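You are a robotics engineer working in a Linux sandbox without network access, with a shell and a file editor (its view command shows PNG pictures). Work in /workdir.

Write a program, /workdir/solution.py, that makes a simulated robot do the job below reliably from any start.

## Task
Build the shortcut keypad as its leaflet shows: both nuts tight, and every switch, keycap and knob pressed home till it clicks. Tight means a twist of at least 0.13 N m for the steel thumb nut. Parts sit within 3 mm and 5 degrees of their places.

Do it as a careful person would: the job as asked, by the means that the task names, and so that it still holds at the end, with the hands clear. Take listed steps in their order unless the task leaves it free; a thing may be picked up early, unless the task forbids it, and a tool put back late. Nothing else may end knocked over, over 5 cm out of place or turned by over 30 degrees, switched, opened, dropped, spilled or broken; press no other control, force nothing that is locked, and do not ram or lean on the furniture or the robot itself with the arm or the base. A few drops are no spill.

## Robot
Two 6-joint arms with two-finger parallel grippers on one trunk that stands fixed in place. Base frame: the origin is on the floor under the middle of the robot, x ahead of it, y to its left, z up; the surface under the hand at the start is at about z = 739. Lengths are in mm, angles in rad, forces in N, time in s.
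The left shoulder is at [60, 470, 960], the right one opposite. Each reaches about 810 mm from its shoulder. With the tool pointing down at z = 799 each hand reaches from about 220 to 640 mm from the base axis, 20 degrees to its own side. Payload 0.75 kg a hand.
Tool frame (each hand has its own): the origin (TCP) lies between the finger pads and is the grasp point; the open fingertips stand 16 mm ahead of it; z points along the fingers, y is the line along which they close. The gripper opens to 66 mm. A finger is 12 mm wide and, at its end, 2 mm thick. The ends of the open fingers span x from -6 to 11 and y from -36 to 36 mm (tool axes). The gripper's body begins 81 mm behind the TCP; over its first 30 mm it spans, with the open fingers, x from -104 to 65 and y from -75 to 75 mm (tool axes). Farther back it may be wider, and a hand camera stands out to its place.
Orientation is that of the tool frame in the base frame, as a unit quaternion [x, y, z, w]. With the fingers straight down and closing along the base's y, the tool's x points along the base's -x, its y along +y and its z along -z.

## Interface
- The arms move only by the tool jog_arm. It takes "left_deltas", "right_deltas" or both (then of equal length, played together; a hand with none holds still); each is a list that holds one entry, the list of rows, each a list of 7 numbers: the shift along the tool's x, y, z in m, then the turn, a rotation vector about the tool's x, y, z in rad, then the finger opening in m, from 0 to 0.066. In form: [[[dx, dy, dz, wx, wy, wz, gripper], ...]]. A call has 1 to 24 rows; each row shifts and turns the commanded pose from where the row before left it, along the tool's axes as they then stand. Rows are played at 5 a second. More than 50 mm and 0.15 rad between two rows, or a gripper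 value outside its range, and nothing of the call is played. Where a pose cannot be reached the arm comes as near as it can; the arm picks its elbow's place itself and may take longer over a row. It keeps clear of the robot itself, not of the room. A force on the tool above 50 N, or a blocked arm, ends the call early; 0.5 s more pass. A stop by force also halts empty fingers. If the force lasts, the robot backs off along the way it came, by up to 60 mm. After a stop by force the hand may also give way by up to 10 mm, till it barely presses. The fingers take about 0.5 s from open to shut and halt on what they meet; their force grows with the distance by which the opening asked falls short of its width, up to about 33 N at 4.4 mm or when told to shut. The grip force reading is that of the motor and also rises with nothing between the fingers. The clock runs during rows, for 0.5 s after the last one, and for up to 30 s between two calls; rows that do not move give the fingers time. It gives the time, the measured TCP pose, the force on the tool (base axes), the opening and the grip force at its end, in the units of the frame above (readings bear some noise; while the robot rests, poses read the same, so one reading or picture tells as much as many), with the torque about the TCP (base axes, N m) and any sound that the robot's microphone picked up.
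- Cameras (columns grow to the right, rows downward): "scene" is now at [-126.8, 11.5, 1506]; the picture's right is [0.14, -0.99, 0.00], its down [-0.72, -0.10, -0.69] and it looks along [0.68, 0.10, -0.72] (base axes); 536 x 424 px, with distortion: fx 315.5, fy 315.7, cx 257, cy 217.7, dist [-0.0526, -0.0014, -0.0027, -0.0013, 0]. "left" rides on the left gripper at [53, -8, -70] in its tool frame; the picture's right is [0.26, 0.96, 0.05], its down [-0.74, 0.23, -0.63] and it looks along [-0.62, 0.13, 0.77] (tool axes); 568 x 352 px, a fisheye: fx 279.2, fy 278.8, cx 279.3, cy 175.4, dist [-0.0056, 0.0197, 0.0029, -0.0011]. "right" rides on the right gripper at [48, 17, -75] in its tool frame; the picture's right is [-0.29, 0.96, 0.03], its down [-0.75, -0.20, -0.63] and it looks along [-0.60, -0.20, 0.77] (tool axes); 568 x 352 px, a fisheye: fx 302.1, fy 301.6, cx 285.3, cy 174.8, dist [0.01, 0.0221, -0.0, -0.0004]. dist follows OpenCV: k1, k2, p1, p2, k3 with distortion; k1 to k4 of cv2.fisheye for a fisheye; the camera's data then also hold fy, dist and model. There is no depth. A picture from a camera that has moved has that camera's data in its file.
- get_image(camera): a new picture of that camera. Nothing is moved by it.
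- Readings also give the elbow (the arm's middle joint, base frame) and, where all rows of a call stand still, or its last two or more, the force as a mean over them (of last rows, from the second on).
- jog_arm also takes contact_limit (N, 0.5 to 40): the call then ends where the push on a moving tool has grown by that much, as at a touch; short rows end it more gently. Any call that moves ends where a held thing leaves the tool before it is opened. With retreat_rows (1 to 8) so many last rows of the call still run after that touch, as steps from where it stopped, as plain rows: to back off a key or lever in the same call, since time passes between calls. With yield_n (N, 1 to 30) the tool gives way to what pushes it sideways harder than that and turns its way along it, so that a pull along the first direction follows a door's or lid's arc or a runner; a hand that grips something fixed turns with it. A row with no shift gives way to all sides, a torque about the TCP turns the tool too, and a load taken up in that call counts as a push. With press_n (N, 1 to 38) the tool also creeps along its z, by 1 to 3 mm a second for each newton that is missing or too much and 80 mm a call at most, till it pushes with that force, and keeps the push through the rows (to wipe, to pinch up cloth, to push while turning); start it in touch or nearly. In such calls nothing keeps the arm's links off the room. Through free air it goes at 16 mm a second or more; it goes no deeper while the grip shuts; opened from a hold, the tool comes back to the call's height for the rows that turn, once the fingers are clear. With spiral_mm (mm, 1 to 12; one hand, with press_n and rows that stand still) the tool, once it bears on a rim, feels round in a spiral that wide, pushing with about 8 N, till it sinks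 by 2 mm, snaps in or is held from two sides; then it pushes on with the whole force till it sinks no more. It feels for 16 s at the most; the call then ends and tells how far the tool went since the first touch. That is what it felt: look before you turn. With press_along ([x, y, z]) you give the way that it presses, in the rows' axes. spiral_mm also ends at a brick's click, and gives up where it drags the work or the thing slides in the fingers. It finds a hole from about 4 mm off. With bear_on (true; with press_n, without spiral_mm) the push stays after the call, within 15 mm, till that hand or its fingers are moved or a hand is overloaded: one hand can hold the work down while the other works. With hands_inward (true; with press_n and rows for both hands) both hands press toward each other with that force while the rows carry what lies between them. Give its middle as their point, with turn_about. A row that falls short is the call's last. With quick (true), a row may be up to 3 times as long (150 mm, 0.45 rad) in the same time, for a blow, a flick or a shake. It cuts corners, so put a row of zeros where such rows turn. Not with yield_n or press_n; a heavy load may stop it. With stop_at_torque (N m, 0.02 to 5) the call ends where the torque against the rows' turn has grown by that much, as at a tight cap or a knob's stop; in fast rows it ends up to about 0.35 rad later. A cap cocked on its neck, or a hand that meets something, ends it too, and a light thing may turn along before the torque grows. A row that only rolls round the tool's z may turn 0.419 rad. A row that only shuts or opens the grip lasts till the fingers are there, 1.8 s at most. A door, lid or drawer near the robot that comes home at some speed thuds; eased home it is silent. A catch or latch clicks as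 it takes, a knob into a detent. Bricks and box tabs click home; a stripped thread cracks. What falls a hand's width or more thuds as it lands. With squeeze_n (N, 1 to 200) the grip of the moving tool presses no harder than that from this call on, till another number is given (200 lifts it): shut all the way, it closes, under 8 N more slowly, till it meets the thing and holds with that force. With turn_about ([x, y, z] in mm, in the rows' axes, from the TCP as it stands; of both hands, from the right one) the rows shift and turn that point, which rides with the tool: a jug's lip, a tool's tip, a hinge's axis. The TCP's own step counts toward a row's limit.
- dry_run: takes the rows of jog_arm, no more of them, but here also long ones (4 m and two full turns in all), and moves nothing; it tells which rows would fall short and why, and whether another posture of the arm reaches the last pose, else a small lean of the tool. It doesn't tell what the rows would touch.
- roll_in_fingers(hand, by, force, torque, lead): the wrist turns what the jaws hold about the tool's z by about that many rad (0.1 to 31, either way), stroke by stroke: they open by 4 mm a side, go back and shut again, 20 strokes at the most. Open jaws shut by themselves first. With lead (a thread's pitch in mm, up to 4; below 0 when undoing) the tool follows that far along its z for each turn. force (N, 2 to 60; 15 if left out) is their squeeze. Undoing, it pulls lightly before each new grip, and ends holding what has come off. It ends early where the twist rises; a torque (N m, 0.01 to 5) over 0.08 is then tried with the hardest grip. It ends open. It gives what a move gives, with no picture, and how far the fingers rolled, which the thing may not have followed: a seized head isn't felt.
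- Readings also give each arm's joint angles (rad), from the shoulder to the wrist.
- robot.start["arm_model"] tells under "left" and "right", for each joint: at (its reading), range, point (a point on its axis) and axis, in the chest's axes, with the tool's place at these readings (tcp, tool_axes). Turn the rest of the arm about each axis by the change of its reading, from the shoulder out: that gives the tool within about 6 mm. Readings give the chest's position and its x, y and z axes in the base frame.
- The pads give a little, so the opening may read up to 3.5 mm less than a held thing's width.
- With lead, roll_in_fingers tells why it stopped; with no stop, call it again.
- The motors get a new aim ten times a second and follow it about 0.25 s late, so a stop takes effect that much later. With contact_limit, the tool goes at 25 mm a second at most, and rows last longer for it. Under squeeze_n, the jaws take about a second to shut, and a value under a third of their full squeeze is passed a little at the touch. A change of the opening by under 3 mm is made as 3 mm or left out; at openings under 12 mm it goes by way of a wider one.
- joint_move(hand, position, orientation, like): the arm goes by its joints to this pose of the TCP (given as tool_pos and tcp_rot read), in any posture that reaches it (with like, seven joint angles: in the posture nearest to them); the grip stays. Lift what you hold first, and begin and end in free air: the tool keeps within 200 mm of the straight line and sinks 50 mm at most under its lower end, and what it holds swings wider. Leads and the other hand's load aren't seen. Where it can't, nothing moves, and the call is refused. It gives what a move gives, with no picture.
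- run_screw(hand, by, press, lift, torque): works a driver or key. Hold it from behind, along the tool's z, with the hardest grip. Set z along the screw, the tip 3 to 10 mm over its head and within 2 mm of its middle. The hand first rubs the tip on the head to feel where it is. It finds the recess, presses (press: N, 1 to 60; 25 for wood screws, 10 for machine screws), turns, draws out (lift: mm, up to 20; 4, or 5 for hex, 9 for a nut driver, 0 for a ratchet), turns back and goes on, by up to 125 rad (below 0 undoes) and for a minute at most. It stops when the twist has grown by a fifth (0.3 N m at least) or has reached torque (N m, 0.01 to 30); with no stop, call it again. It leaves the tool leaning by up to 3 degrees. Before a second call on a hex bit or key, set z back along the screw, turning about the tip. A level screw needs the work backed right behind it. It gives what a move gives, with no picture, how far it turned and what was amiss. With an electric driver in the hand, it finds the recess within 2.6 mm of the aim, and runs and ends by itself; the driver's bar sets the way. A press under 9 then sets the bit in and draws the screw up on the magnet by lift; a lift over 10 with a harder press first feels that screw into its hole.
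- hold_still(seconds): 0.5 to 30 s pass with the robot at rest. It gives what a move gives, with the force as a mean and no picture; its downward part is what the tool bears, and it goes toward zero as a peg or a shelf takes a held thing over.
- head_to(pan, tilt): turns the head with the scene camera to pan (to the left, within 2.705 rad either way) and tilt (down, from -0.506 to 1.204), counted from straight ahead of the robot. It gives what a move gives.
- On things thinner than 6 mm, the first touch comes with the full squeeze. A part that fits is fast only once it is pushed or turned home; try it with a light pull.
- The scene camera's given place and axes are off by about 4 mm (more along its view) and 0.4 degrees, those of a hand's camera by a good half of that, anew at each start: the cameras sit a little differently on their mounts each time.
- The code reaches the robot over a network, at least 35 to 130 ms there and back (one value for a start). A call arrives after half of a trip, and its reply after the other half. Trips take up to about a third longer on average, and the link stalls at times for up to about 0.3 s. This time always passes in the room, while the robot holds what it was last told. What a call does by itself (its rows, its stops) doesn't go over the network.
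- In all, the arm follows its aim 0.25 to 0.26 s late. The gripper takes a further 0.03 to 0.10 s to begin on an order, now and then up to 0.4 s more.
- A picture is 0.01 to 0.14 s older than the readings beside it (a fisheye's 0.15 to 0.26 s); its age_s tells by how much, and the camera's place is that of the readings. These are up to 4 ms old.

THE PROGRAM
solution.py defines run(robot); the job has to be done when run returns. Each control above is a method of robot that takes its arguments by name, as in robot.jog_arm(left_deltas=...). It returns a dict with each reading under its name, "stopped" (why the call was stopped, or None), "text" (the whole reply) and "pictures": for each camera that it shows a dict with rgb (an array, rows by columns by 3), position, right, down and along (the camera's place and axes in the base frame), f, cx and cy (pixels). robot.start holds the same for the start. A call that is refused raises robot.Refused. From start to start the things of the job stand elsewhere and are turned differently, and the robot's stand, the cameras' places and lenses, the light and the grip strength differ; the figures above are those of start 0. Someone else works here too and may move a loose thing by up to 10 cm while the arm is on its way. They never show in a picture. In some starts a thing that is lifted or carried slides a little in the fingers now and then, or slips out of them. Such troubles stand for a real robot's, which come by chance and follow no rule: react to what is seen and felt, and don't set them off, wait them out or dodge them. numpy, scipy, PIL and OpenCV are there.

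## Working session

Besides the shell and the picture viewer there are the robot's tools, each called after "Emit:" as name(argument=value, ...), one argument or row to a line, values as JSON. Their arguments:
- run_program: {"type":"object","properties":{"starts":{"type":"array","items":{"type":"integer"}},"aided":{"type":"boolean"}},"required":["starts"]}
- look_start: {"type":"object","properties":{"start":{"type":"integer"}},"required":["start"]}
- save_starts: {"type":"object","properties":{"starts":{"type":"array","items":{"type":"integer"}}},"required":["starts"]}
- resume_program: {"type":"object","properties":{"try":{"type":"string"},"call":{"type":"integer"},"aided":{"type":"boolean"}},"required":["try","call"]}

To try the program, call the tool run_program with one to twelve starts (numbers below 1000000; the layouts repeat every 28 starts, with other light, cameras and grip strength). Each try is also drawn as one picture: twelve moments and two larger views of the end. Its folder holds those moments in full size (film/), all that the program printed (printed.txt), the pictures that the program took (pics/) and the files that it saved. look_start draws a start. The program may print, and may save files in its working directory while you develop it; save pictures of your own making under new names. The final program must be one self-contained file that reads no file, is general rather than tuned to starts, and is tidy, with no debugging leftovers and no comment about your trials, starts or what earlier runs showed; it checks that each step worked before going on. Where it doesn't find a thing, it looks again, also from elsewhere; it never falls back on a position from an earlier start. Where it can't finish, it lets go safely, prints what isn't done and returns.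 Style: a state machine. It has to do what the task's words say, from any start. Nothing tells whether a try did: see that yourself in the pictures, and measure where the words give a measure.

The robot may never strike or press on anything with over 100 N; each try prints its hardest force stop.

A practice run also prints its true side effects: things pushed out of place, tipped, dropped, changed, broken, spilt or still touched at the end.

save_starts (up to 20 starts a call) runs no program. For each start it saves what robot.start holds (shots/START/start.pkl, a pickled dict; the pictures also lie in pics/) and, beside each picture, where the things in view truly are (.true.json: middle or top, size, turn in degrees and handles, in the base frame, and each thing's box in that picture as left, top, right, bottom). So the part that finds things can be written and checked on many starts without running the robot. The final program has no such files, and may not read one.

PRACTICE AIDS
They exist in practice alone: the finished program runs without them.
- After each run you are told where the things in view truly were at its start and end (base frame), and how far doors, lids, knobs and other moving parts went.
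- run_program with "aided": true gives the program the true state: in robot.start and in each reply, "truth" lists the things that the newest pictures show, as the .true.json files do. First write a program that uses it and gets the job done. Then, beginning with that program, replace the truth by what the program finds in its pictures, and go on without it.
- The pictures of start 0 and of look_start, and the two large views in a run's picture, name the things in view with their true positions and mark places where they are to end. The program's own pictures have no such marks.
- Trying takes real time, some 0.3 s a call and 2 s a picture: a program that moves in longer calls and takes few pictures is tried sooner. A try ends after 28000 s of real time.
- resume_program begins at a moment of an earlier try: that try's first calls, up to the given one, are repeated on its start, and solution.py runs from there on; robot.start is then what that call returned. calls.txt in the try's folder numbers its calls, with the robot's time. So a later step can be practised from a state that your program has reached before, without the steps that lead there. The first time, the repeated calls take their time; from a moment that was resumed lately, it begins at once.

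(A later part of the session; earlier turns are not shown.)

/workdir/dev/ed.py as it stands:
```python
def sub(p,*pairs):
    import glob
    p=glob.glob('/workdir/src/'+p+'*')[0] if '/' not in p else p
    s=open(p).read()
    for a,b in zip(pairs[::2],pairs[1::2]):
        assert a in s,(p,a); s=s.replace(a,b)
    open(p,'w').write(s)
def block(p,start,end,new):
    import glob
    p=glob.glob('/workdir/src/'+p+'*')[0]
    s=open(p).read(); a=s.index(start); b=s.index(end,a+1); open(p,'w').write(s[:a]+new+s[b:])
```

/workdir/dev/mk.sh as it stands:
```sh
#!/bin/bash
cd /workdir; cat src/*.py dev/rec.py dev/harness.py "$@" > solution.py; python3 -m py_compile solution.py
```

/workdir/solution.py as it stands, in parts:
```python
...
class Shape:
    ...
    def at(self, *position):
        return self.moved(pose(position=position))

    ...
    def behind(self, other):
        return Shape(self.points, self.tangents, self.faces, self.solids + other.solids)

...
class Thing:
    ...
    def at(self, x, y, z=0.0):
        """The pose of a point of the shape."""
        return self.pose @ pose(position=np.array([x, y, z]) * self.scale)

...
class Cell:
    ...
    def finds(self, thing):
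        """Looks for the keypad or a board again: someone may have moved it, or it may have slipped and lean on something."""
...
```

```bash
cd /workdir && sed -n 400,746p src/h_job.py
```

```text
        arm.rub(PINCH, [raised(tool, 5), *arm.chain.between(tool, shifted(tool, shift), 3)], 2)
        arm.move(raised(arm.tool, 35), step=10, free=False)
        cell.inspect(middle)
        cell.inspect(middle + 0.8 * shift)
        self.step.setbacks += 1
        return State.CHOOSE

    def pick(self):
        cell, arm, thing, kind = self.cell, self.arm, self.thing, self.step.kind
        cell.travel(arm, raised(thing.pose @ self.grasp, 45), opening=opening_for(kind))
        seen = self.sees_part()
        arm.move(raised(thing.pose @ self.grasp, 22), step=12)
        if not self.sees_part() and not seen:
            cell.misses.append(thing.pose[:3, 3])
            raise Trouble("it is no longer there")
        arm.settle(raised(thing.pose @ self.grasp, 22), aside=2.0, height=4.0, tries=3)
        arm.move(raised(thing.pose @ self.grasp, 0.5), step=8, free=False)
        self.sees_part()
        tool = thing.pose @ self.grasp
        if arm.miss(tool, PINCH)[2] > -8:
            arm.settle(tool, aside=1.2, height=0.9, tries=8, across=0.4 if kind is SWITCH else 1.2)
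        if norm(arm.miss(tool, PINCH)[:3]) > 2.8 + (0 if self.direct else min(self.step.setbacks, 8)):
            cell.blocked.append(tool)
            raise Trouble("the hand does not get down to it")
        self.source = thing.pose
        self.take()
        if self.step.pushes and arm.clicked:        # it sat askew, and the grip has brought it home
            return State.RECOVER
        if self.sighting:
            cell.forget(self.sighting.position)
        if kind in PUSH_FITS and not self.step.pushes:
            arm.squeeze = LIGHT
        arm.move(raised(arm.tool, 25), step=10, free=False)
        if kind in SMALL_PARTS:
            cell.look_at_work(arm, thing, False)
        return State.CARRY if self.direct else State.SET_DOWN

    def set_down(self):
        cell, arm, thing = self.cell, self.arm, self.thing
        cell.travel(arm, raised(self.target @ inverse(thing.frame), 15))
        cell.look_at_work(arm, thing, False)
        tool, point, arm.squeeze = self.target @ inverse(thing.frame), thing.frame[:3, 3], FIRM
        arm.move(raised(tool, 3), step=5)
        arm.peck(tool, point, 3)
        position = thing.pose[:3, 3]
        self.let_go()
        if self.step.kind in SMALL_PARTS:
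            cell.inspect(position)
        self.step.setbacks += 0.5
        return State.RECOVER if self.target is self.source else State.CHOOSE

    def viewing_shift(self):
        """How far beside its place a board is best held for the camera to see the keypad past it."""
        arm, keypad = self.arm, self.keypad
        view, hull = self.cell.look_at_work(arm, self.thing, False), self.cell.hull(arm)

        def cost(shift):
            tool = arm.chain.pulled_in(shifted(self.seat_pose(self.step.kind.rim + 20), shift))
            shown = view.share_shown(inverse(tool @ arm.mount) @ keypad.pose, keypad.shape.points * keypad.scale)
            return (min(arm.chain.strain(tool), 3) + self.room.intrusion(apply(tool, hull)) + norm(shift) / 40) / 20 - np.sqrt(shown)

        return min((keypad.pose[:3, 1] * across for across in spaced(60, 20)), key=cost)

    def carry(self):
        cell, arm, kind = self.cell, self.arm, self.step.kind
        aside = self.viewing_shift() if kind in BOARDS else 0
        cell.travel(arm, shifted(self.seat_pose(kind.rim + 26), aside))
        cell.look_at_work(arm, self.thing)
        arm.squeeze = FIRM
        arm.move(shifted(self.seat_pose(kind.rim + (18 if kind in BOARDS else 9)), aside), step=12)
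        purple = cell.purple_share(self.look_at_seat())
        if self.on_top and purple is not None and self.step.setbacks < 5 and (purple < 0.1 if kind is PLATE else purple > 0.4):
            raise Trouble("the board that goes under it is gone")
        return State.THREAD if kind in BOARDS else {NUT: State.START_THREAD, SWITCH: State.REGRIP}.get(kind, State.SEAT)

    def thread(self):
        """Brings a board's holes onto the studs, the one that the camera sees first."""
        cell, arm, board, keypad, kind = self.cell, self.arm, self.thing, self.keypad, self.step.kind
        near, far = sorted(STUDS, key=lambda stud: apply(board.frame, np.r_[stud, 0])[0])
        hole = np.r_[near, 0] * keypad.scale

        def over(height):
            dip = pose(rot([0, 0.022 * np.sign(near[0]), 0]))
            return keypad.at(*near, height) @ dip @ pose(position=-hole) @ inverse(board.frame)

        def height(stud):
            return self.height_of(board.at(*stud)[:3, 3])

        arm.move(over(kind.rim + 16), step=12)
        arm.settle(over(kind.rim + 16), apply(board.frame, hole), 1.5, 4.0, 3)
        arm.move(over(kind.rim + 5), step=6)
        arm.settle(over(kind.rim + 5), apply(board.frame, hole), 0.7, 3.0, 4)
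        for attempt in range(6):
            cell.look_at_work(arm, board, False)
            way = (-1) ** attempt
            if height(near) > kind.rim - 1.8:
                arm.feel_about(over(kind.rim), apply(board.frame, hole), 3 + 0.3 * attempt, 0.014, 0.012 * way)
            elif height(far) > kind.rim - 2.5:
                arm.feel_about(raised(arm.tool, kind.rim - height(far)), PINCH, 2, 0.004, 0, 0.035 * way)
            else:
                break
        else:
            raise Trouble("it does not go onto the studs")
        keypad.frame = level(np.r_[board.pose[:2, 3], keypad.frame[2, 3]], yaw_of(board.pose))
        arm.move(self.seat_pose(kind.home), step=2, free=False)
        self.step.placed = True
        self.let_go(60)
        keypad.loosen(4 * cell.NUDGE)
        return State.CHECK

    def regrip(self):
        """A switch is carried deep in the fingers. To be fitted, it is stood on a corner of its hole and taken higher up."""
        arm, keypad, thing = self.arm, self.keypad, self.thing
        point, corner, bias = thing.frame[:3, 3], keypad.pose[:3, :3] @ [3.4, 3.4, 0], np.zeros(3)
        for _ in range(5):
            arm.peck(shifted(self.seat_pose(SWITCH.rim), corner + bias), point, 5)
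            self.look_at_seat()
            miss = arm.miss(shifted(self.seat_by_touch(self.height_of(thing.pose[:3, 3])), corner), point)[:2]
            if norm(miss) < 1.4:
                break
            bias[:2] += 0.6 * miss
        frame = level([*thing.pose[:2, 3], keypad.at(0, 0, SWITCH.rim)[2, 3]], yaw_of(thing.pose))
        arm.release()
        thing.relocate(frame, [1, 1, 0.3, 0.01, 0.01, 0.02])
        lowest = apply(self.grasp, PINCH)[2] - 4 * abs(self.grasp[2, 0])
        self.grasp = raised(self.grasp, SWITCH.holds[-1][2, 3] * keypad.scale - lowest)
        arm.move(thing.pose @ self.grasp, step=3, free=False)
        if not self.sees_part(0.3):
            raise Trouble("it did not stay upright")
        arm.settle(thing.pose @ self.grasp, aside=1.2, height=0.8, across=0.7)
        self.take()
        self.look_at_seat()
        return State.SEAT

    def seat_by_touch(self, touch):
        """The tool's pose on the rim, where the held part seemed to be at this height: that tells the depth that the camera can't."""
        arm, rim = self.arm, self.step.kind.rim
        sight = unit(arm.tool[:3, :3] @ (self.thing.frame[:3, 3] - arm.mount[:3, 3]))
        return shifted(self.seat_pose(touch), np.clip(rim - touch, -3, 3) * sight * [0.8, 0.8, 0])

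    def seat(self):
        """Touches down beside the seat, then feels for it until the part sinks deeper than there."""
        arm, kind = self.arm, self.step.kind
        point, arm.clicked = self.thing.frame[:3, 3], False
        highest = kind.rim + (1.5 if kind is SWITCH else 6)       # any higher, a switch stands on its peg

        def height(joints):
            return min(self.height_of(apply(arm.true_forward(joints)[0], point)), highest)

        for beside in ([0, 3.2, 0], [0, -3.6, 0], [3.6, 0, 0]):
            arm.peck(shifted(self.seat_pose(kind.rim), self.keypad.pose[:3, :3] @ beside), point, 5 if kind is SWITCH else 3)
            on_rim, bias = arm.joints, np.zeros(3)
            for attempt in range(5):
                self.look_at_seat()
                on_rim = max(on_rim, arm.joints, key=height)
                target, sunk = self.seat_by_touch(height(on_rim)), height(on_rim) - height(arm.joints)
                if arm.clicked or sunk > 1.15 and norm(arm.miss(target, point)[:2]) < 2:
                    self.step.placed = True
                    return State.ROCK if kind is SWITCH and sunk < 2.8 and not arm.clicked else State.PRESS
                arm.peck(shifted(target, bias), point, 3)
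                bias[:2] = np.clip(bias[:2] + 0.6 * arm.miss(target, point)[:2], -3, 3)
                if height(on_rim) - height(arm.joints) < 1.8 and self.holding():
                    arm.feel_about(target, point, 3, 0.010, 0.008 * (-1) ** attempt)
            arm.move(raised(arm.tool, 10), step=5, free=False)
        raise Trouble("it does not sink into its seat")

    def rock(self):
        """A switch that stays high stands on its peg; tilting it brings the peg over the circuit board's hole."""
        self.arm.rock(apply(self.thing.frame, 4.5 * UP), 0.13, 7)
        return State.PRESS

    def press_till_click(self, point, most):
        arm, start, force = self.arm, self.arm.tool, 2
        while not arm.clicked and force < most and arm.force < 43 + 2 * self.step.setbacks and norm(arm.miss(start, point)[:2]) < 5:
            force += 6 if force < 26 else 4
            arm.press(point, force - 2, force)
        arm.press(point, *np.geomspace(force, 1, 4)[1:])

    def press(self):
        self.press_till_click(self.thing.frame[:3, 3], 26)
        self.let_go()
        return State.CHECK

    def fingertips_on(self, arm, spot, leans, partner_at=None):
        """Sets the shut fingertips on a spot of the keypad, and gives their point that touches it."""
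        lean, tool = plan_push(self.cell, arm, self.keypad.at(*spot)[:3, 3], leans, partner_at)
        self.cell.go(arm, raised(tool, 14), opening=0)
        self.cell.look_at_work(arm)
        point = PINCH + [min(25 * lean, 4.5), 0, 0]
        tool = placed(tool[:3, :3], point, self.keypad.at(*spot)[:3, 3])
        arm.move(raised(tool, 3), step=6)
        arm.settle(raised(tool, 3), point, 0.8, 1.5)
        arm.peck(tool, point, 3)
        return point

    def push_home(self):
        """Pushes the part down with the shut fingertips; a switch is rocked first, so that its peg finds the board's hole."""
        arm = self.arm = self.cell.nearest_arm(self.thing.pose[:3, 3])
        top = self.height_of(self.thing.pose[:3, 3]) + self.step.kind.height
        self.cell.park(arm.partner)
        point = self.fingertips_on(arm, (*self.step.place, top), np.arange(0, 0.8, 0.1))
        if self.step.kind is SWITCH:
            arm.feel_about(arm.tool, point, 4, 0.008, 0.008)
        self.press_till_click(point, 42)
        arm.move(raised(arm.tool, 35), step=10, free=False)
        if not arm.clicked:
            self.step.pushes += 1
            self.step.placed = self.step.pushes % 2 == 1       # after every second push in vain it is taken out again
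            raise Trouble("it did not click")
        return State.TICK_OFF

    def start_thread(self):
        """Feels the nut onto its stud and gives it a first turn. It may catch at once, so it is not taken away again."""
        arm, point = self.arm, self.thing.frame[:3, 3]
        target, self.step.placed = self.seat_pose(NUT.rim), True
        for attempt in range(5):
            arm.peck(target, point, 3)
            arm.feel_about(target, point, 3, 0.010, 0.008 * (-1) ** attempt)
            self.cell.look_at_work(arm, self.thing)
            target = self.seat_by_touch(self.height_of(self.thing.pose[:3, 3]) + 0.7)
            if norm(arm.miss(target, point)[:2]) < 1.1 + 0.3 * attempt:
                break
        arm.roll(arm.roll_left)
        self.let_go()
        return State.CHECK

    def tighten(self):
        """Runs the nut down stroke by stroke, while the other hand keeps the keypad from turning along."""
        cell, keypad, place = self.cell, self.keypad, self.step.place
        arm = self.arm = cell.nearest_arm(keypad.at(*place)[:3, 3])
        point, height = np.array([1.0, 0.0, PINCH[2]]), self.height_of(self.thing.pose[:3, 3])
        turn = hand(heading(keypad.at(*place)[:3, 3] - arm.chain.shoulder) + ROLL)
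        rolled, firm, sound = 0.0, 0, True

        def hold():
            return placed(turn, point, keypad.at(*place, max(height - 0.08 * rolled, NUT.home) + 2.2)[:3, 3])

        cell.park(arm)
        far_end = (-0.72 * place[0], 6, PLATE_TOP)
        arm.partner.press(self.fingertips_on(arm.partner, far_end, np.arange(0.4, 0.8, 0.1), hold()[:3, 3]), 6, 14)
        cell.go(arm, raised(hold(), 18), opening=26)
        cell.look_at_work(arm)
        arm.move(hold(), step=8)
        while firm < 4 and rolled < 55:
            stride = 0.2 if firm else 0.4 if arm.twist > 0.1 or height < NUT.home + 1.5 else 0.8
            if arm.opening == 0 and (arm.roll_left < stride - 0.2 or not sound):
                arm.grip(26)
                arm.roll(arm.roll_left - 2 * ROLL)
            if arm.opening:
                arm.settle(hold(), point, 1.0, 1.0, 4)
                arm.grip(0)
            if not self.holding():
                raise Trouble("the fingers have come off it")
            arm.roll(stride)
            rolled += stride
            sound = arm.gap > NUT.width * keypad.scale - 1.4      # else it is rolling out of the fingers
            firm += sound * sum(arm.twist > twist for twist in (TIGHT + 0.04, TIGHT + 0.11))
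            self.step.fast = firm >= 3
        arm.grip(26)
        for each in (arm, arm.partner):
            each.move(cell.cruising(each, each.tool), step=10, free=False)
        if not self.step.fast:
            raise Trouble("it does not get tight")
        return State.CHECK

    def check(self):
        """A part that has clicked is home; for the others two looks tell whether they sit at their place."""
        cell, keypad, thing, step, kind = self.cell, self.keypad, self.thing, self.step, self.step.kind
        if self.arm.clicked and kind in PUSH_FITS:
            return State.TICK_OFF

        def nearest_place():
            return np.r_[step.place, np.clip(self.height_of(thing.pose[:3, 3]), kind.home, kind.home if step.fast else kind.rim - 1.5)]

        bare, place = keypad.shape, nearest_place()
        views = [cell.view_of(keypad.at(*place)[:3, 3], 190 if kind in BOARDS else 150, turn, 0.1, arm=self.arm)
                 for turn in (-0.6, 0.6)]
        keypad.shape, thing.shape = union(bare, kind.shape.at(*place)), kind.shape.behind(bare.at(*-place))
        seen = [keypad.watch(view, cell.NUDGE, support=0.4, in_view=0.1) for view in views]
        thing.relocate(keypad.at(*place), [1.0, 1.0, 2.5, 0.03, 0.03, 0.03])
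        seen += [thing.track(view, 0.4) for view in views]
        keypad.shape, thing.shape = bare, kind.shape
        corners = thing.scale * kind.shape.points
        misses = apply(inverse(keypad.at(*nearest_place())) @ thing.pose, corners) - corners
        higher = 1.8 + 0.3 * step.setbacks if kind is NUT and step.fast else 5
        if sum(seen) < 3 or norm(misses / [2.5, 2.5, 5]).max() > 1 or misses[:, 2].mean() > higher:
            step.placed, step.fast = False, kind in BOARDS
            raise Trouble("it does not sit at its place")
        return State.TICK_OFF if step.fast else State.TIGHTEN if kind is NUT else State.PUSH_HOME

    def tick_off(self):
        step, kind = self.step, self.step.kind
        self.on_top = (step, self.cell.boards.pop(kind), self.keypad.shape) if kind in BOARDS else None
        self.keypad.shape = union(self.keypad.shape, kind.shape.at(*step.place, kind.home))
        self.steps.remove(step)
        self.arm.clicked = self.arm.partner.clicked = False
        if kind in SMALL_PARTS:
            self.fitted.append(step)
        return State.SURVEY if kind is PLATE else State.CHOOSE

    def recover(self):
        """Frees the hands and makes sure of the keypad; a part that is still held goes back to where it lay."""
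        cell, held = self.cell, self.thing and self.thing.holder and self.holding() and not self.step.placed
        for arm in cell.arms:
            if not (held and arm is self.arm):
                arm.grip(max(arm.opening, arm.gap + 7))
            arm.move(cell.cruising(arm, arm.tool), step=10, free=False)
        if held:
            self.target = self.source if self.direct else self.target
            return State.SET_DOWN
        if self.thing and self.thing.holder:
            self.thing.relocate(self.thing.pose, cell.SLIP)
        if len(cell.palettes) < 2:
            return State.LOOK_ROUND
        self.placed_for, board = None, cell.boards.get(self.step.kind)
        if self.on_top and not self.step.placed:
            return State.RECHECK
        if board and not self.step.placed:
            cell.locate(board)
        if not (board and cell.covers(self.keypad, apply(board.pose, board.shape.points))):
            cell.locate(self.keypad)
        if self.step.placed or self.step.pushes and self.arm.clicked:
            return State.CHECK if self.step in self.steps else State.CHOOSE
        if self.sighting and self.sighting not in cell.sightings:
            self.sighting = None
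            cell.inspect(self.thing.pose[:3, 3])
        return State.CHOOSE

    def recheck(self):
        """The top board may have been moved off the keypad, so its step is taken up again."""
        self.cell.finds(self.keypad)
        (self.step, self.thing, self.keypad.shape), self.on_top, self.sighting = self.on_top, None, None
        self.cell.boards[self.step.kind] = self.thing
        self.steps.insert(0, self.step)
        return State.CHECK

    def finish(self):
        if self.steps:
            print("Not done:", ", ".join(map(str, self.steps)))
        self.state = None
        for arm in self.cell.arms:
            arm.grip(max(arm.opening, arm.gap + 7))
            self.cell.park(arm)


def run(robot):
    Job(robot).run()
```

```bash
cd /workdir && cat src/g_cell.py; cat dev/ex22.py
```

```text
# ---------------------------------------------------------------- the robot at its bench

class Cell:
    """The robot, what it knows of its workplace, and how it gets about there."""

    CRUISE = 72.0      # the fingertips' height over the bench on their way
    NUDGE = np.array([0.5, 0.5, 0.0, 0.0, 0.0, 0.005])          # what a touch may do to the keypad
    SLIP = np.array([0.3, 0.3, 0.3, 0.015, 0.015, 0.012])       # and to a thing in the fingers

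    def __init__(self, robot):
        self.robot = robot
        self.estimate = Estimate()
        self.arms = [Arm(robot, side, self.estimate) for side in ("left", "right")]
        self.arms[1].partner, self.arms[0].partner = self.arms
        self.room = Room()
        self.keypad = Thing(base_shape(), pose(), self.estimate, np.ones(6))
        self.boards = {kind: Thing(kind.shape, pose(), self.estimate, np.ones(6)) for kind in BOARDS}
        self.part = Thing(None, pose(), self.estimate, np.ones(6))
        self.palettes, self.sightings, self.surveys = {}, [], 0
        self.blocked = []       # poses that a hand could not get down to
        self.misses = []        # places where a hand found nothing to take

    # getting about

    def nearest_arm(self, point):
        return min(self.arms, key=lambda arm: norm(point - arm.chain.shoulder))

    def blocked_near(self, tool):
        return sum(norm(pose_vector(inverse(other) @ tool) / [15, 15, 15, 0.5, 0.5, 0.5]) < 1 for other in self.blocked)

    def cruising(self, arm, tool):
        return arm.chain.pulled_in(raised(tool, max(0.0, self.room.bench + self.CRUISE - apply(tool, PINCH)[2])))

    def hull(self, arm):
        """Points on the outside of a hand and of the board that it holds, in the tool's frame."""
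        return np.vstack([hand_points(WIDE)] + [self.outline(board.frame, 0) for board in self.boards.values() if board.holder is arm])

    def go(self, arm, target, **options):
        """Goes up, across and down, by way of the open middle of the bench where the straight way is too tight."""
        start, end, hull = self.cruising(arm, arm.tool), self.cruising(arm, target), self.hull(arm)
        routes = [[end]]
        for lane in ((320, 440), (375, 385)):
            out, back = (arm.chain.pulled_in(shifted(tool, [np.clip(tool[0, 3], *lane) - tool[0, 3], 0, 0])) for tool in (start, end))
            routes += [[out, end], [back, end], [out, back, end]]

        def along(route):
            return [tool for leg in zip([start] + route, route) for tool in arm.chain.between(*leg, 25)]

        route = min(routes, key=lambda route: sum(1 + self.room.intrusion(apply(tool, hull), 25) ** 2 for tool in along(route)[:-1]))
        for board in self.boards.values():
            if board.holder is arm:     # it is kept level
                route = [pose(rot(swing_between((tool @ board.frame)[:3, 2], UP)) @ tool[:3, :3], tool[:3, 3]) for tool in along(route)]
        arm.move(start, *route, target, **options)

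    def park(self, arm):
        home = pose(hand(0.0), [320, arm.chain.sign * 440, 900])
        if norm(arm.tool[:3, 3] - home[:3, 3]) > 60:
            self.go(arm, home, step=40) if self.room.bench else arm.move(home, step=40)

    def travel(self, arm, target, **options):
        self.park(arm.partner)
        self.go(arm, target, **options)

    # looking

    def look(self, arm):
        picture = self.robot.get_image(camera=arm.side)["pictures"][arm.side]
        arm.note_picture(picture)
        view = View(picture, arm)
        for sections in (FINGERTIP, FINGER_SHANK, FINGER_ROOT):
            for points in np.split(finger_pair(arm.gap, sections).points, 2):
                view.cover(apply(inverse(arm.mount), points))
        return view

    def view_of(self, point, distance, turn=0.0, lean=-0.1, slant=0.3, arm=None):
        """Looks at a point through the clear part of the picture, with the hand about as turned and leant as asked."""
        options, hull = [], hand_points(WIDE)
        arm = arm or self.nearest_arm(point)
        eye, bearing = arm.mount[:3, 3], heading(point - arm.chain.shoulder)
        for yaw, more, farther in itertools.product(spaced(2.0, 0.4), np.arange(-0.4, 0.9, 0.08), (0.0, 0.4, 0.8)):
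            ray = unit(np.array([-np.tan(slant + farther / 2), eye[1] / (eye[2] - PINCH[2]), 1]))
            tool = placed(hand(bearing + turn + yaw, lean + more), eye + distance * (1 + farther) * ray, point)
            strain = arm.chain.strain(tool)
            if strain < np.inf:
                cost = 0.3 * strain + abs(more) + 0.2 * abs(yaw) + 2 * farther + self.room.intrusion(apply(tool, hull), 25) / 10
                tool = self.cruising(arm, tool)
                options.append((cost + 2 * self.room.hides(point, apply(tool, eye)), tool))
        if not options:
            raise Trouble("a place is too far off to look at")
        self.travel(arm, cheapest(options)[1], opening=WIDE, step=35)
        return self.look(arm)

    def look_from_above(self):
        """The head's picture, and the rough poses of the big things in it. The keypad is known by its top board."""
        for arm in self.arms:
            self.park(arm)
        self.robot.head_to(pan=0.0, tilt=0.9)
        picture = self.robot.get_image(camera="scene")["pictures"]["scene"]
        circuit_board, base, plate = find_boards(picture)
        return picture, dict(zip([self.keypad] + [self.boards.get(kind, self.keypad) for kind in BOARDS], (base, circuit_board, plate)))

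    def get_bearings(self):
        """Finds the big things, and with their help the errors of the arms."""
        picture, frames = self.look_from_above()
        for thing, frame in frames.items():
            tilt = 1e-4 if thing is self.keypad else 0.05
            thing.relocate(frame, [12, 10, 10, tilt, tilt, 0.05])
        self.room.bench = BENCH
        self.room.note_leaflet(*find_leaflet(picture, BENCH))
        for arm in self.arms:
            self.calibrate(arm)
        self.room.note_leaflet(*find_leaflet(picture, self.room.bench))

    def calibrate(self, arm):
        """Looks at a board and at the base with the wrist bent many ways, which shows the errors of the joints."""
        board = min(self.boards.values(), key=lambda thing: norm(thing.pose[:3, 3] - arm.chain.shoulder))
        poses = ((board, 0, 0, 0), (board, 0.9, 0, 0.4), (board, 2.2, 0.3, 0), (board, 1.2, -0.3, 0), (board, -1.2, 0, -0.4),
                 (board, -2.3, 0.1, 0.3), (self.keypad, -0.7, 0.2, 0), (self.keypad, 0.7, 0.3, 0))
        views = []
        for thing, roll, lean, side in poses:
            point = thing.pose[:3, 3]
            turn = rot_z(heading(point - arm.chain.shoulder)) @ rot([side, -lean, 0]) @ hand(roll)
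            tool = self.cruising(arm, placed(turn, [-30, 0, 120], point))
            while self.room.intrusion(apply(tool, hand_points(WIDE)), 35) > 0 and tool[0, 3] > 400:
                tool = shifted(tool, [-10, 0, 0])
            if arm.chain.strain(shifted(tool, -10 * unit(arm.chain.to_wrist(tool)))) < np.inf:
                self.travel(arm, tool, step=35)
                views.append(self.look(arm))
                self.track_big_things(views[-1])
        self.find_fingertips(View({**views[-1].lens, "rgb": np.mean([view.lens["rgb"] for view in views], 0)}, arm))

    def find_fingertips(self, view):
        """Sees where the fingertips are, in the mean of a hand's pictures: there nothing else has edges."""
        tips = finger_pair(view.arm.gap, FINGERTIP).outline_from(view.arm.mount[:3, 3], FINGERTIP[0][0] + 0.5)
        if not Thing(tips, pose(), self.estimate, [0.15, 0.15, 0.3, 0.002, 0.002, 0.002], view.arm, False).track(view):
            raise Trouble("a camera does not show its fingertips")

    def track_big_things(self, view):
        for thing in sorted((self.keypad, *self.boards.values()), key=lambda thing: norm(thing.in_camera(view)[:3, 3])):
            if norm(thing.in_camera(view)[:3, 3]) < 380:
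                if thing.lead < 0.8:
                    thing.face_likelier_way(view)
                thing.track(view)
        self.room.bench = self.keypad.frame[2, 3] - FEET

    def read_leaflet(self, arm):
        """Reads the keys' colours off the leaflet."""
        room = self.room
        for bearing in (0.0, -0.3 * arm.chain.sign, 0.2 * arm.chain.sign):
            guess = room.leaflet @ pose(position=DRAWING_PLACE * room.leaflet_width)
            front = apply(guess, 15 * UP)
            view = self.view_of(front, 220, bearing - heading(front - arm.chain.shoulder), 0.2, 0.75, arm)
            _, (fit,) = follow([view], drawing_shape(), guess, DRAWING_SCALE * room.leaflet_width, 80, spaced(0.06, 0.03),
                               [5, 5, 15, 0.03, 0.03, 0.03], sizes=1 + spaced(0.12, 0.03))
            palette = Palette(view, fit.pose)
            if fit.support > 0.45 and fit.in_view > 0.9 and palette.distinct:
                self.palettes[arm] = palette
                return view
        raise Trouble("the leaflet can't be read")

    def survey(self, thorough):
        """Looks the bench over for parts, each time from other places; if thorough, also for tipped ones and on the keypad."""
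        room, views, number = self.room, [], self.surveys
        aside, turn = ([0, 0], [25, 50], [-25, -50])[number % 3], (0.0, 0.8, -0.8, 1.6)[number % 4]
        self.surveys += 1
        for row, y in enumerate((-360, -180, 0, 180, 360)):
            for x in (250, 350, 450, 550, 660)[::(-1) ** row]:
                views.append(self.view_of(np.array([x + aside[0], y + aside[1], room.bench]), 240, turn))
                self.track_big_things(views[-1])
            if row % 2 and views[-1].arm not in self.palettes:
                views.append(self.read_leaflet(views[-1].arm))
        if number == 0:
            room.place_leaflet(views)
            room.place_modem(views)
        spots = [np.r_[spot, room.bench] for spot in room.map(views)]
        spots = [spot for spot in spots if self.is_open(spot)]
        if thorough and not self.boards:
            spots += [self.keypad.at(x, y, PLATE_TOP)[:3, 3] for x in spaced(96, 24) for y in spaced(20, 20)]
        found = [self.sighting(views, spot, thorough) for spot in spots]
        found += [self.sighting(views, room.beside(part.position), True) for part in found if thorough and part.best.score > 0.55]
        earlier, self.sightings = [sighting for sighting in self.sightings if sighting.doubt < 1.05], []
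        for sighting in sorted(found + earlier, key=lambda sighting: sighting.doubt + 0.7 * (sighting in earlier)):
            if sighting.doubt < 1.6 and not any(other.is_at(sighting.position) for other in self.sightings):
                self.sightings.append(sighting)

    def sighting(self, views, spot, any_lie, closely=False):
        ball = np.vstack([circle(30, 0, corners=6), circle(30, 18, corners=6)]) + spot

        def worth(view):
            camera = view.camera
            clear = view.share_shown(inverse(camera), ball) * (1, 0.8, 0.1)[self.room.hides(spot, camera[:3, 3])]
            return (clear + 0.01) ** 4 * (camera[2, 3] - spot[2]) / norm(camera[:3, 3] - spot) ** 2

        views = sorted(views, key=worth, reverse=True)[:3]
        views = [view for view in views if worth(view) > 0.01 * worth(views[0])]
        return Sighting(views, [worth(view) ** 2 for view in views], spot, self.estimate.scale, self.palettes, any_lie, closely)

    def covers(self, thing, spots):
        """Whether the keypad or a board lies under or over the spot, or over any of several."""
        return (np.abs(apply(inverse(thing.pose), spots)[..., :2]) < self.estimate.scale * np.array([112, 28])).all(-1).any()

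    def is_open(self, spot):
        """Whether a loose part can lie there in the open."""
        covered = any(self.covers(thing, spot) for thing in (self.keypad, *self.boards.values()))
        near = norm(spot - self.nearest_arm(spot).chain.shoulder) < 790 and abs(spot[1]) < 520
        return near and not covered and self.room.intrusion(spot[None] + 9 * UP, -10) == 0

    def inspect(self, position):
        """Takes a close look at what lies there, from above and from two sides."""
        lowest, highest = (SWITCH.home, KEYCAP.rim) if self.covers(self.keypad, position) else (0, 3)
        spot = np.r_[position[:2], np.clip(position[2], self.room.bench + lowest, self.room.bench + highest)]
        views = [self.view_of(spot + 8 * UP, 160, turn, lean) for turn, lean in ((-1.1, 0.25), (0.0, -0.2), (1.1, 0.25))]
        sighting = self.sighting(views, spot, True, True)
        self.forget(position)
        self.forget(sighting.position)
        self.sightings.append(sighting)
        return sighting

    def forget(self, position):
        self.sightings = [sighting for sighting in self.sightings if not sighting.is_at(position)]

    def finds(self, thing):
        """Looks for the keypad or a board again: someone may have moved it, or it may have slipped and lean on something."""
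        last, doubt, tilts = thing.pose, np.array([35, 35, 0.3, 1e-4, 1e-4, 0.3]), [0]
        places, height = [last], last[2, 3]
        if thing is not self.keypad:
            doubt, tilts, height = doubt + [0, 0, 12, 0.12, 0.06, 0], spaced(0.25, 0.25), self.room.bench + 12
        for attempt, turn in enumerate((0.0, 0.8, -0.8, 0.4)):
            if attempt == 3:
                places = turned(self.look_from_above()[1][thing], 2)
            guesses = [level([*place[:2, 3], height], yaw_of(place)) @ pose(rot([tilt, 0, 0])) for place in places for tilt in tilts]
            view = self.view_of(guesses[0][:3, 3], 260, turn)
            if attempt == 0 and thing.watch(view, self.NUDGE):
                return True
            if thing.seek(view, guesses, doubt):
                thing.watch(self.view_of(thing.pose[:3, 3], 220, turn + 0.7), self.NUDGE)
                return True
        thing.relocate(last, self.NUDGE + 1e-4)
        return False

    def locate(self, thing):
        if not self.finds(thing):
            raise Trouble("a big part is not to be found")

    def purple_share(self, view):
        """How much of the keypad's top has the circuit board's colour, or None if too little of it is in view."""
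        image, clear = view.flatten(self.keypad.in_camera(view) @ pose(position=PLATE.home * UP), (26, 6), 4)
        return np.average(purpleness(image) > 0.3, weights=clear) if clear.sum() > 25 else None

    def look_at_work(self, arm, held=None, keypad=True):
        """Sees how the held thing sits in the fingers, and where the keypad is."""
        view = self.look(arm)
        if held is self.part and held.last_seen:
            held.watch_for_slip(view, self.SLIP)
        elif held:
            held.watch(view, self.SLIP, support=0.4, in_view=0.15)
        if held:
            view.cover(apply(held.in_camera(view), held.shape.points))
        if keypad and not self.keypad.watch(view, self.NUDGE, support=0.4, in_view=0.03):
            raise Trouble("the keypad is not where it was")
        return view

    def outline(self, frame, margin, height=0.0):
        return apply(frame, oblong(236 * self.estimate.scale + 2 * margin, 68 * self.estimate.scale + 2 * margin, height))


def until(j):
    return j.state is State.SURVEY or j.step.setbacks>4
def run(robot):
    j=resume(robot,'063_start114',270,'THREAD')
    s=Step(CIRCUIT_BOARD,0); s.placed=True
    j.on_top=(s,[o for o in j.cell.estimate.owners if isinstance(o,Thing)][1],base_shape())
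    drive(j,until)
```

```bash
cd /workdir && cat src/f_things.py src/c_shapes.py; cat dev/harness.py
```

```text
# ---------------------------------------------------------------- things

class Thing:
    """A rigid thing whose pose is estimated: in the base frame or, while a hand holds it, in that tool's frame."""

    MODEL_ERROR = np.array([0.08, 0.08, 0.2, 0.002, 0.002, 0.001])

    def __init__(self, shape, frame, estimate, doubt, holder=None, of_kit=True):
        self.shape, self.frame, self.estimate, self.holder, self.of_kit = shape, frame, estimate, holder, of_kit
        self.block = estimate.add(self, doubt)
        self.lead, self.last_seen = 0.0, None

    def correct(self, change):
        self.frame = self.frame @ small_pose(change)

    @property
    def pose(self):
        return self.holder.tool @ self.frame if self.holder else self.frame

    @property
    def scale(self):
        return self.estimate.scale if self.of_kit else 1.0

    def at(self, x, y, z=0.0):
        """The pose of a point of the shape."""
        return self.pose @ pose(position=np.array([x, y, z]) * self.scale)

    def relocate(self, frame, doubt, holder=None):
        self.frame, self.holder, self.last_seen = frame, holder, None
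        self.estimate.loosen(self.block, doubt, 0.0)

    def loosen(self, doubt):
        self.estimate.loosen(self.block, doubt)

    def in_camera(self, view):
        """The pose in the camera's frame, in the units of the shape."""
        return resized(inverse(view.arm.mount if self.holder else view.camera) @ self.frame, 1 / self.scale)

    def sensitivity(self, view):
        """How that pose changes with the estimate."""
        arm, estimate, seen = view.arm, self.estimate, self.in_camera(view)
        turn, place = seen[:3, :3].T, seen[:3, 3]
        by_camera = -np.block([[turn / self.scale, turn @ np.cross(place, np.eye(3))], [np.zeros((3, 3)), turn]])
        jacobian = np.zeros((6, len(estimate.covariance)))
        jacobian[:, self.block] = np.diag([1 / self.scale] * 3 + [1] * 3)
        jacobian[:3, estimate.block[0]] = -turn @ place * self.of_kit
        jacobian[:, arm.block[arm.MOUNT]] = by_camera
        if not self.holder:
            tool, motion = arm.true_forward(view.joints)
            camera = tool @ arm.mount
            motion[:3] += np.cross(motion[3:].T, camera[:3, 3] - tool[:3, 3]).T
            by_joints = by_camera @ np.kron(np.eye(2), camera[:3, :3].T) @ motion
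            jacobian[:, arm.block[:18]] = np.hstack([by_joints, by_joints * arm.levers(view.joints), by_joints])
        return jacobian

    def fit(self, view):
        """Looks for the thing as far round its expected place as the doubt about it goes."""
        expected = self.in_camera(view)
        prior, eye = self.estimate.spread(self.sensitivity(view)) + np.diag(self.MODEL_ERROR ** 2), inverse(expected)[:3, 3]
        doubt, distance, extent = np.sqrt(np.diag(prior)), norm(eye), norm(self.shape.points[:, :2]).max()
        blur = (1.5 if extent < 20 else 0.5) * distance / view.lens["f"]        # it alters a thing's size
        prior[:3, :3] += np.outer(eye, eye) * (blur / extent) ** 2
        cell, starts = max(distance / view.lens["f"], extent / 140, doubt[0] / 18), [expected]
        if view.share_shown(expected, self.shape.points) > min(0.2, norm(doubt[:3]) / 50):
            yaws = spaced(min(3 * doubt[5], 0.8), 2.5 * cell / extent)
            sizes = 1 + spaced(min(2 * doubt[2] / distance, 0.15), 4 * cell / extent)
            starts.append(search(view, self.shape, expected, min(2 + 3 * norm(doubt[:3]), 130), cell, yaws, sizes)[1])
        reaches = (9, 6, 4, 3, 2, 2) if doubt[3:5].max() > 0.015 else (4, 3, 2, 2)
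        fit = max((Fit(view, self.shape, start, expected, prior, reaches) for start in starts), key=lambda fit: fit.support)
        fit.prior, fit.surprise = prior, np.sqrt(fit.change @ np.linalg.solve(prior, fit.change))
        return fit

    def accept(self, view, fit):
        self.estimate.update(self.sensitivity(view), lambda: pose_vector(inverse(self.in_camera(view)) @ fit.pose),
                             fit.prior, fit.covariance)
        self.last_seen = fit.pose, fit.support

    def track(self, view, support=0.45, in_view=0.25):
        """Takes the picture in if it shows the thing plainly, about where it is expected."""
        fit = self.fit(view)
        seen = fit.support > support and fit.in_view > in_view and fit.surprise < 6
        if seen:
            self.accept(view, fit)
        return seen

    def watch(self, view, doubt, **limits):
        """Tracks a thing that may have shifted by about this doubt or, failing that, by several times more."""
        for factor in (1, 7):
            self.loosen(factor * np.asarray(doubt))
            if self.track(view, **limits):
                return True
        return False

    def watch_for_slip(self, view, doubt):
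        """A held part is measured anew only if it has plainly moved, as the edges behind it can mislead."""
        seen, support = self.last_seen
        unmoved = Fit(view, self.shape, seen, seen, np.diag(self.MODEL_ERROR ** 2) / 100, (2,)).support
        if unmoved < 0.45 * support:
            self.watch(view, doubt, support=max(0.4, 2 * unmoved), in_view=0.15)

    def seek(self, view, guesses, doubt):
        """Tracks a thing afresh, from the likeliest of these poses."""
        def merit(guess):
            self.relocate(guess, doubt)
            fit = self.fit(view)
            return fit.support * min(fit.in_view, 0.5)

        self.relocate(max(guesses, key=merit), doubt)
        return self.track(view, 0.48, 0.4)

    def turn_round(self):
        self.frame, self.lead = self.frame @ pose(rot_z(np.pi)), -self.lead
        self.estimate.loosen(self.block[[0, 1, 3, 4]], 0.0, -1.0)

    def face_likelier_way(self, view):
        """Adds up, picture by picture, by how much the thing matches better than it would after a half turn."""
        for _ in range(2):
            fit = self.fit(view)
            self.lead += fit.support * fit.in_view
            self.turn_round()
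        if self.lead < 0:
            self.turn_round()


# ---------------------------------------------------------------- shapes

class Shape:
    """Points along a thing's edges, with the two faces that meet there, and the convex solids that can hide them."""

    def __init__(self, points, tangents, faces, solids=()):
        self.points, self.tangents, self.faces, self.solids = points, tangents, faces, list(solids)

    def moved(self, frame):
        turn, shift = frame[:3, :3].T, frame[:3, 3]
        return Shape(self.points @ turn + shift, self.tangents @ turn, self.faces @ turn,
                     [planes @ np.linalg.inv(frame) for planes in self.solids])

    def at(self, *position):
        return self.moved(pose(position=position))

    def crossings(self, points, eye, margin):
        """For each solid: whether the line from each point to the eye passes through it, and by which face and where it leaves."""
        for planes in self.solids:
            here = points @ planes[:, :3].T + planes[:, 3] - margin
            rise = planes[:, :3] @ eye + planes[:, 3] - margin - here
            crossing = -here / np.where(np.abs(rise) < 1e-9, 1e-9, rise)
            exits = np.where(rise > -1e-9, crossing, 1)
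            share = exits.min(1)
            yield np.where(rise <= -1e-9, crossing, 0).max(1, initial=0) < share, planes[exits.argmin(1), :3], share

    def hides(self, points, eye):
        return sum(hit for hit, _, _ in self.crossings(points, eye, -0.08)) + np.zeros(len(points)) > 0

    def facing(self, eye):
        return np.einsum("nfk,nk->nf", self.faces, unit(eye - self.points))

    def outline_from(self, eye, lowest):
        return self.part((self.facing(eye).prod(1) < 0) & (self.points[:, 2] > lowest))

    def behind(self, other):
        return Shape(self.points, self.tangents, self.faces, self.solids + other.solids)

    def part(self, kept):
        return Shape(self.points[kept], self.tangents[kept], self.faces[kept])

    def seen_from(self, eye):
        """The points and tangents of the outlines and creases that show from there."""
        facing = self.facing(eye)
        crease = np.einsum("nk,nk->n", self.faces[:, 0], self.faces[:, 1])
        shown = (facing.max(1) > 0) & ((facing.min(1) <= 0) | (crease > 0.999) | (crease < 0.75) & (facing.min(1) > 0.15))
        shown[shown] = ~self.hides(self.points[shown], eye)
        return self.points[shown], self.tangents[shown]


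def union(*shapes):
    return Shape(*(np.concatenate([getattr(shape, name) for shape in shapes]) for name in ("points", "tangents", "faces")),
                 [solid for shape in shapes for solid in shape.solids])


def edges(starts, ends, faces, step, solids=()):
    counts = np.maximum(1, np.round(norm(ends - starts) / step)).astype(int)
    edge = np.repeat(np.arange(len(counts)), counts)
    share = np.concatenate([(np.arange(count) + 0.5) / count for count in counts])[:, None]
    return Shape(starts[edge] + share * (ends - starts)[edge], unit(ends - starts)[edge], faces[edge], solids)


def solid(*rings, step=1.2):
    """The convex solid over outlines that are stacked from the bottom up."""
    rings = np.array(rings, float)
    onward = np.roll(rings, -1, 1)
    sides = unit(np.cross(onward[1:] - rings[1:] + onward[:-1] - rings[:-1], rings[1:] - rings[:-1]))
    lid = np.broadcast_to(UP, sides[:1].shape)
    stack = np.concatenate([-lid, sides, lid])
    faces = np.concatenate([np.stack([stack[:-1], stack[1:]], 2), np.stack([np.roll(sides, 1, 1), sides], 2)])
    planes = np.concatenate([sides, -(sides * rings[:-1]).sum(2, keepdims=True)], 2).reshape(-1, 4)
    planes = np.vstack([planes, [0, 0, -1, rings[0, 0, 2]], [0, 0, 1, -rings[-1, 0, 2]]])
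    return edges(np.concatenate([rings, rings[:-1]]).reshape(-1, 3), np.concatenate([onward, rings[1:]]).reshape(-1, 3),
                 faces.reshape(-1, 2, 3), step, [planes])


def mark(ring, step=1.2):
    """The rim of a hole or of a print on a top face."""
    return edges(ring, np.roll(ring, -1, 0), np.broadcast_to(UP, (len(ring), 2, 3)), step)


def oblong(length, width, z, x=0.0, y=0.0):
    return np.array([[1, -1, 0], [1, 1, 0], [-1, 1, 0], [-1, -1, 0]]) * [length / 2, width / 2, 0] + [x, y, z]


def square(width, z, x=0.0, y=0.0):
    return oblong(width, width, z, x, y)


def circle(diameter, z, x=0.0, y=0.0, corners=12):
    angles = np.arange(corners) * 2 * np.pi / corners
    return np.stack([np.cos(angles), np.sin(angles), 0 * angles], 1) * diameter / 2 / np.cos(np.pi / corners) + [x, y, z]


def cylinder(diameter, bottom, top, x=0.0, y=0.0, corners=12, step=2.5):
    return solid(circle(diameter, bottom, x, y, corners), circle(diameter, top, x, y, corners), step=step)


# ---- dev harness (after rec.py)
import builtins, traceback
OUT=None; ROBOT=None
def log(*a):
    builtins.print(ROBOT.n,'t%.0f'%ROBOT.t,*a,file=OUT,flush=True)
def print(*a): log('!!',*a)
_KINDS={k.name:k for k in BOARDS+SMALL_PARTS}
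class _P(pickle.Pickler):
    def persistent_id(s,o):
        if o is ROBOT: return ('robot',)
        if isinstance(o,Kind): return ('kind',o.name)
        if isinstance(o,Lie): return ('lie',o.kind.name,o.kind.lies.index(o))
        if isinstance(o,State): return ('state',o.name)
        if isinstance(o,(Fit,View)): return ('none',)
        if isinstance(o,type) and globals().get(o.__name__) is o and o.__module__==Rec.__module__: return ('g',o.__name__)
        return None
class _U(pickle.Unpickler):
    def persistent_load(s,p): return {'robot':lambda:ROBOT,'kind':lambda:_KINDS[p[1]],'lie':lambda:_KINDS[p[1]].lies[p[2]],'state':lambda:State[p[1]],'none':lambda:None,'g':lambda:globals()[p[1]]}[p[0]]()
import gzip
def save_state(obj,tag=''):
    with gzip.open('dbg/state_%d_%s.pkl'%(ROBOT.n,tag),'wb',1) as f: _P(f).dump(obj)
def load_state(run,call,tag='*'):
    import glob
    if ROBOT: ROBOT.n=call
    return _U(gzip.open(sorted(glob.glob(f'/workdir/runs/{run}/dbg/state_{call}_{tag}.pkl'),key=os.path.getmtime)[0],'rb')).load()
def begin(robot):
    global OUT,ROBOT
    OUT=open('out.txt','w'); ROBOT=Rec(robot); os.makedirs('dbg',exist_ok=True); return ROBOT
DEG=np.array([1,1,1,57.3,57.3,57.3])
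def tru(name,near=None):
    c=[t for t in ROBOT.truth or [] if name in t['name']]
    if near is not None: c=sorted((t for t in c if norm(np.array(t['centre'])-near)<40),key=lambda t:norm(np.array(t['centre'])-near))
    return c[0] if c else None
def true_pose(t): return level([*t['centre'][:2],t['foot_top_z'][0]],np.radians(t['yaw']))
def brief(t): return t and '| %s %d %d z%d yaw%d tilt%d'%(t['name'][:9],*t['centre'][:2],t['foot_top_z'][0]-(tru('keypad base') or t)['foot_top_z'][0],t['yaw'],t['tilt'])
def _wrap(cls,name,after):
    f=getattr(cls,name)
    def g(self,*a,**k):
        r=f(self,*a,**k)
        if ROBOT: after(self,r,*a,**k)
        return r
    setattr(cls,name,g)
def _fit(self,f,view):
    nm='keypad' if self is JOB.keypad else 'tips' if not self.of_kit else 'part' if self is JOB.cell.part else 'board'
    if f.support>0:
        if JOB.state.name not in ('LOOK_ROUND','SURVEY') and (f.support<0.5 or f.surprise>2.5): log('   fit',nm,'s%.2f v%.2f m%.1f'%(f.support,f.in_view,f.surprise),(f.change*DEG).round(1))
        ROBOT.put('fit',{'n':ROBOT.n,'name':nm,'s':f.support},(view.pixels(apply(f.pose,f.points)).astype(np.float32),f.hits.astype(np.float32)))
_wrap(Thing,'fit',_fit)
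def _move(self,r,*t,**k):
    m=self.miss(t[-1],PINCH)
    if JOB.state and norm(m[:3])>4 and JOB.state.name not in ('LOOK_ROUND','SURVEY','FIND') or norm(m[:3])>12: log('   move',self.side,t[-1][:3,3].round(),'miss',m[:3].round(1))
_wrap(Arm,'move',_move)
_wrap(Arm,'settle',lambda s,r,t,point=PINCH,*a,**k:r or log('   unsettled',s.miss(t,point)))
_wrap(Arm,'grip',lambda s,r,o:o==0 and JOB.state.name!="TIGHTEN" and log("   gap",s.gap))
_wrap(Arm,'press',lambda s,r,p,*f:log('   press',f[-1],where(),s.reply[s.side+'_contact_force']))
_wrap(Arm,'roll',lambda s,r,a:s.twist>0.1 and log('   twist q%.2f %.3f gap %.1f'%(s.joints[5],s.twist,s.gap)))
def where():
    j=JOB; k=j.keypad
    return (pose_vector(inverse(k.at(*j.step.place)@j.target)@j.thing.pose)*DEG/[1,1,k.scale,1,1,1]).round(1)
def _work(self,r,arm,held=None,k=1):
    if held:
        j=JOB; t=tru({'switch':'key switch'}.get(j.step.kind.name,j.step.kind.name),held.pose[:3,3])
        log('  at',where(),*([(apply(inverse(j.keypad.at(*s)),held.at(*s)[:3,3])/held.scale).round(1) for s in STUDS] if j.step.kind in BOARDS else []),brief(t))
_wrap(Cell,'look_at_work',_work)
def desc(s): return '%s %.2f tip%.1f %s col%d %.2f'%(s.best.lie.kind.name,s.best.score,s.best.lie.tip,(s.position-[0,0,JOB.room.bench]).round(1),s.best.unlike.argmin()+1,s.doubt)
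_wrap(Cell,'inspect',lambda c,s,*a:log('  inspect',desc(s)))
def instrument(job,until=None):
    global JOB
    JOB=job
    for st in State:
        def make(f,st):
            def g(self):
                if st.name in ('CHOOSE','PLAN','CARRY','REGRIP','SEAT','THREAD','START_THREAD','TIGHTEN','PUSH_HOME','PRESS','SLIDE','RECOVER','SURVEY','SET_DOWN','CHECK','SWEEP'): save_state(self,st.name)
                u=until and until(self)
                if isinstance(u,State): return u
                if u or os.path.exists('/workdir/STOP'): return None
                if st.name not in ('CHOOSE','PLAN','TICK_OFF'): log(st.name,self.step,'cpu%.0f'%time.process_time())
                try: r=f(self)
                finally:
                    if st.name=='CHECK': log('  sits',(pose_vector(inverse(self.keypad.at(*self.step.place))@self.thing.pose)*DEG/[1,1,self.keypad.scale,1,1,1]).round(1),brief(tru(self.step.kind.name.replace('switch','key switch') if self.step.kind is SWITCH else self.step.kind.name,self.thing.pose[:3,3])))
                if st.name=='PLAN' and r==State.PICK:
                    P=self.thing.pose@self.grasp
                    log('PLAN',self.arm.side,'direct' if self.direct else 'via %s'%self.target[:2,3].round(),'lean %.2f'%np.arcsin(-P[2,0]),'at',P[:3,3].round(),'hind %.2f'%self.room.hindrance(P,hand_points(opening_for(self.step.kind))))
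                if st.name=='SURVEY':
                    L=self.loose_parts(); log(' parts',len(L),'of',len(self.cell.sightings),'missing',[str(s) for s in self.steps if s.kind in SMALL_PARTS and s not in L],'worst %.2f'%max([0]+[v.unlike(s) for s,v in L.items()]),'scale %.3f'%self.keypad.scale)
                if st.name=='TICK_OFF' and self.step.setbacks>0.6: log('!! done',self.step,self.step.setbacks)
                if st.name=='MAKE_ROOM': log(' keypad',self.keypad.pose[:2,3].round(),'->',self.goal[:2,3].round())
                return r
            return g
        setattr(Job,st.name.lower(),make(getattr(Job,st.name.lower()),st))
def drive(job,until=None):
    instrument(job,until)
    try: job.run()
    except Exception: log('!! CRASH',traceback.format_exc())
    log('END')
def resume(robot,run,call,tag='*'):
    robot=begin(robot); job=load_state(run,call,tag)
    for a in job.cell.arms: c=a.clicked; a.note(robot.start); a.clicked=c
    return job
Arm.clicked=False
Thing.last_seen=None; Step.pushes=0
Step.others=None
Arm.squeeze=200
Step.sweeps=0
Job.on_top=None
```

```bash
cd /workdir && cat > tmp/e.py <<'EOF'
exec(open('dev/ed.py').read())
sub('h_job','''        self.cell.finds(self.keypad)
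        (self.step, self.thing, self.keypad.shape), self.on_top, self.sighting = self.on_top, None, None
        self.cell.boards[self.step.kind] = self.thing
        self.steps.insert(0, self.step)
''','''        step, board, below = self.on_top
        self.keypad.shape = below.behind(step.kind.shape.at(*step.place, step.kind.home))
        self.cell.finds(self.keypad)
        self.keypad.shape, self.cell.boards[step.kind] = below, board
        self.step, self.thing, self.on_top, self.sighting = step, board, None, None
        self.steps.insert(0, step)
''')
EOF
python tmp/e.py && bash dev/mk.sh dev/ex22.py && python -c "import ast;ast.parse(open('solution.py').read())"
```

```text
(no output)
```

Emit:
resume_program(
  try="063_start114",
  call=270,
  aided=true,
)

```text
start 114: the program ran to its end; ended at 686 s after 117 calls; force stops 0; side effects: none; picture: runs/066_start114/film.png
truly, at the start (base frame, mm): keypad base middle [531.0, 34.0, 744.0], turned -92.0 degrees; keypad circuit board middle [365.0, 137.0, 749.0], turned -90.0 degrees; switch plate middle [425.0, -112.0, 743.0], turned -91.0 degrees; steel thumb nut middle [530.0, -259.0, 734.0], turned -25.0 degrees; steel thumb nut middle [414.0, -268.0, 734.0], turned -9.0 degrees; pink key switch middle [545.0, 203.0, 744.0], turned 163.0 degrees; orange key switch middle [640.0, 169.0, 738.0], turned 19.0 degrees; yellow key switch middle [663.0, 277.0, 738.0], turned 10.0 degrees; red key switch middle [448.0, 89.0, 738.0], turned 126.0 degrees; green key switch middle [376.0, 283.0, 738.0], turned 161.0 degrees; blue key switch middle [452.0, 321.0, 738.0], turned -96.0 degrees; white key switch middle [523.0, 298.0, 744.0], turned -60.0 degrees; pink keycap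 middle [347.0, -247.0, 734.0], turned -11.0 degrees; orange keycap middle [446.0, 143.0, 734.0], turned 147.0 degrees; yellow keycap middle [560.0, -235.0, 734.0], turned -66.0 degrees; red keycap middle [545.0, -194.0, 734.0], turned 89.0 degrees
truly, at the end (base frame, mm): keypad base middle [511.0, 35.0, 744.0], turned -90.0 degrees; keypad circuit board middle [511.0, 34.0, 758.0], turned -90.0 degrees; switch plate middle [511.0, 35.0, 752.0], turned -90.0 degrees; steel thumb nut middle [530.0, -259.0, 734.0], turned -25.0 degrees; steel thumb nut middle [414.0, -268.0, 734.0], turned -9.0 degrees; pink key switch middle [545.0, 203.0, 744.0], turned 163.0 degrees; orange key switch middle [640.0, 169.0, 738.0], turned 19.0 degrees; yellow key switch middle [663.0, 277.0, 738.0], turned 10.0 degrees; red key switch middle [428.0, 280.0, 738.0], turned 59.0 degrees; green key switch middle [376.0, 283.0, 738.0], turned 161.0 degrees; blue key switch middle [452.0, 321.0, 738.0], turned -96.0 degrees; white key switch middle [523.0, 298.0, 744.0], turned -60.0 degrees; pink keycap middle [347.0, -247.0, 734.0], turned -11.0 degrees; orange keycap middle [446.0, 143.0, 734.0], turned 147.0 degrees; yellow keycap middle [560.0, -235.0, 734.0], turned -66.0 degrees; red keycap middle [545.0, -194.0, 734.0], turned 89.0 degrees
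```

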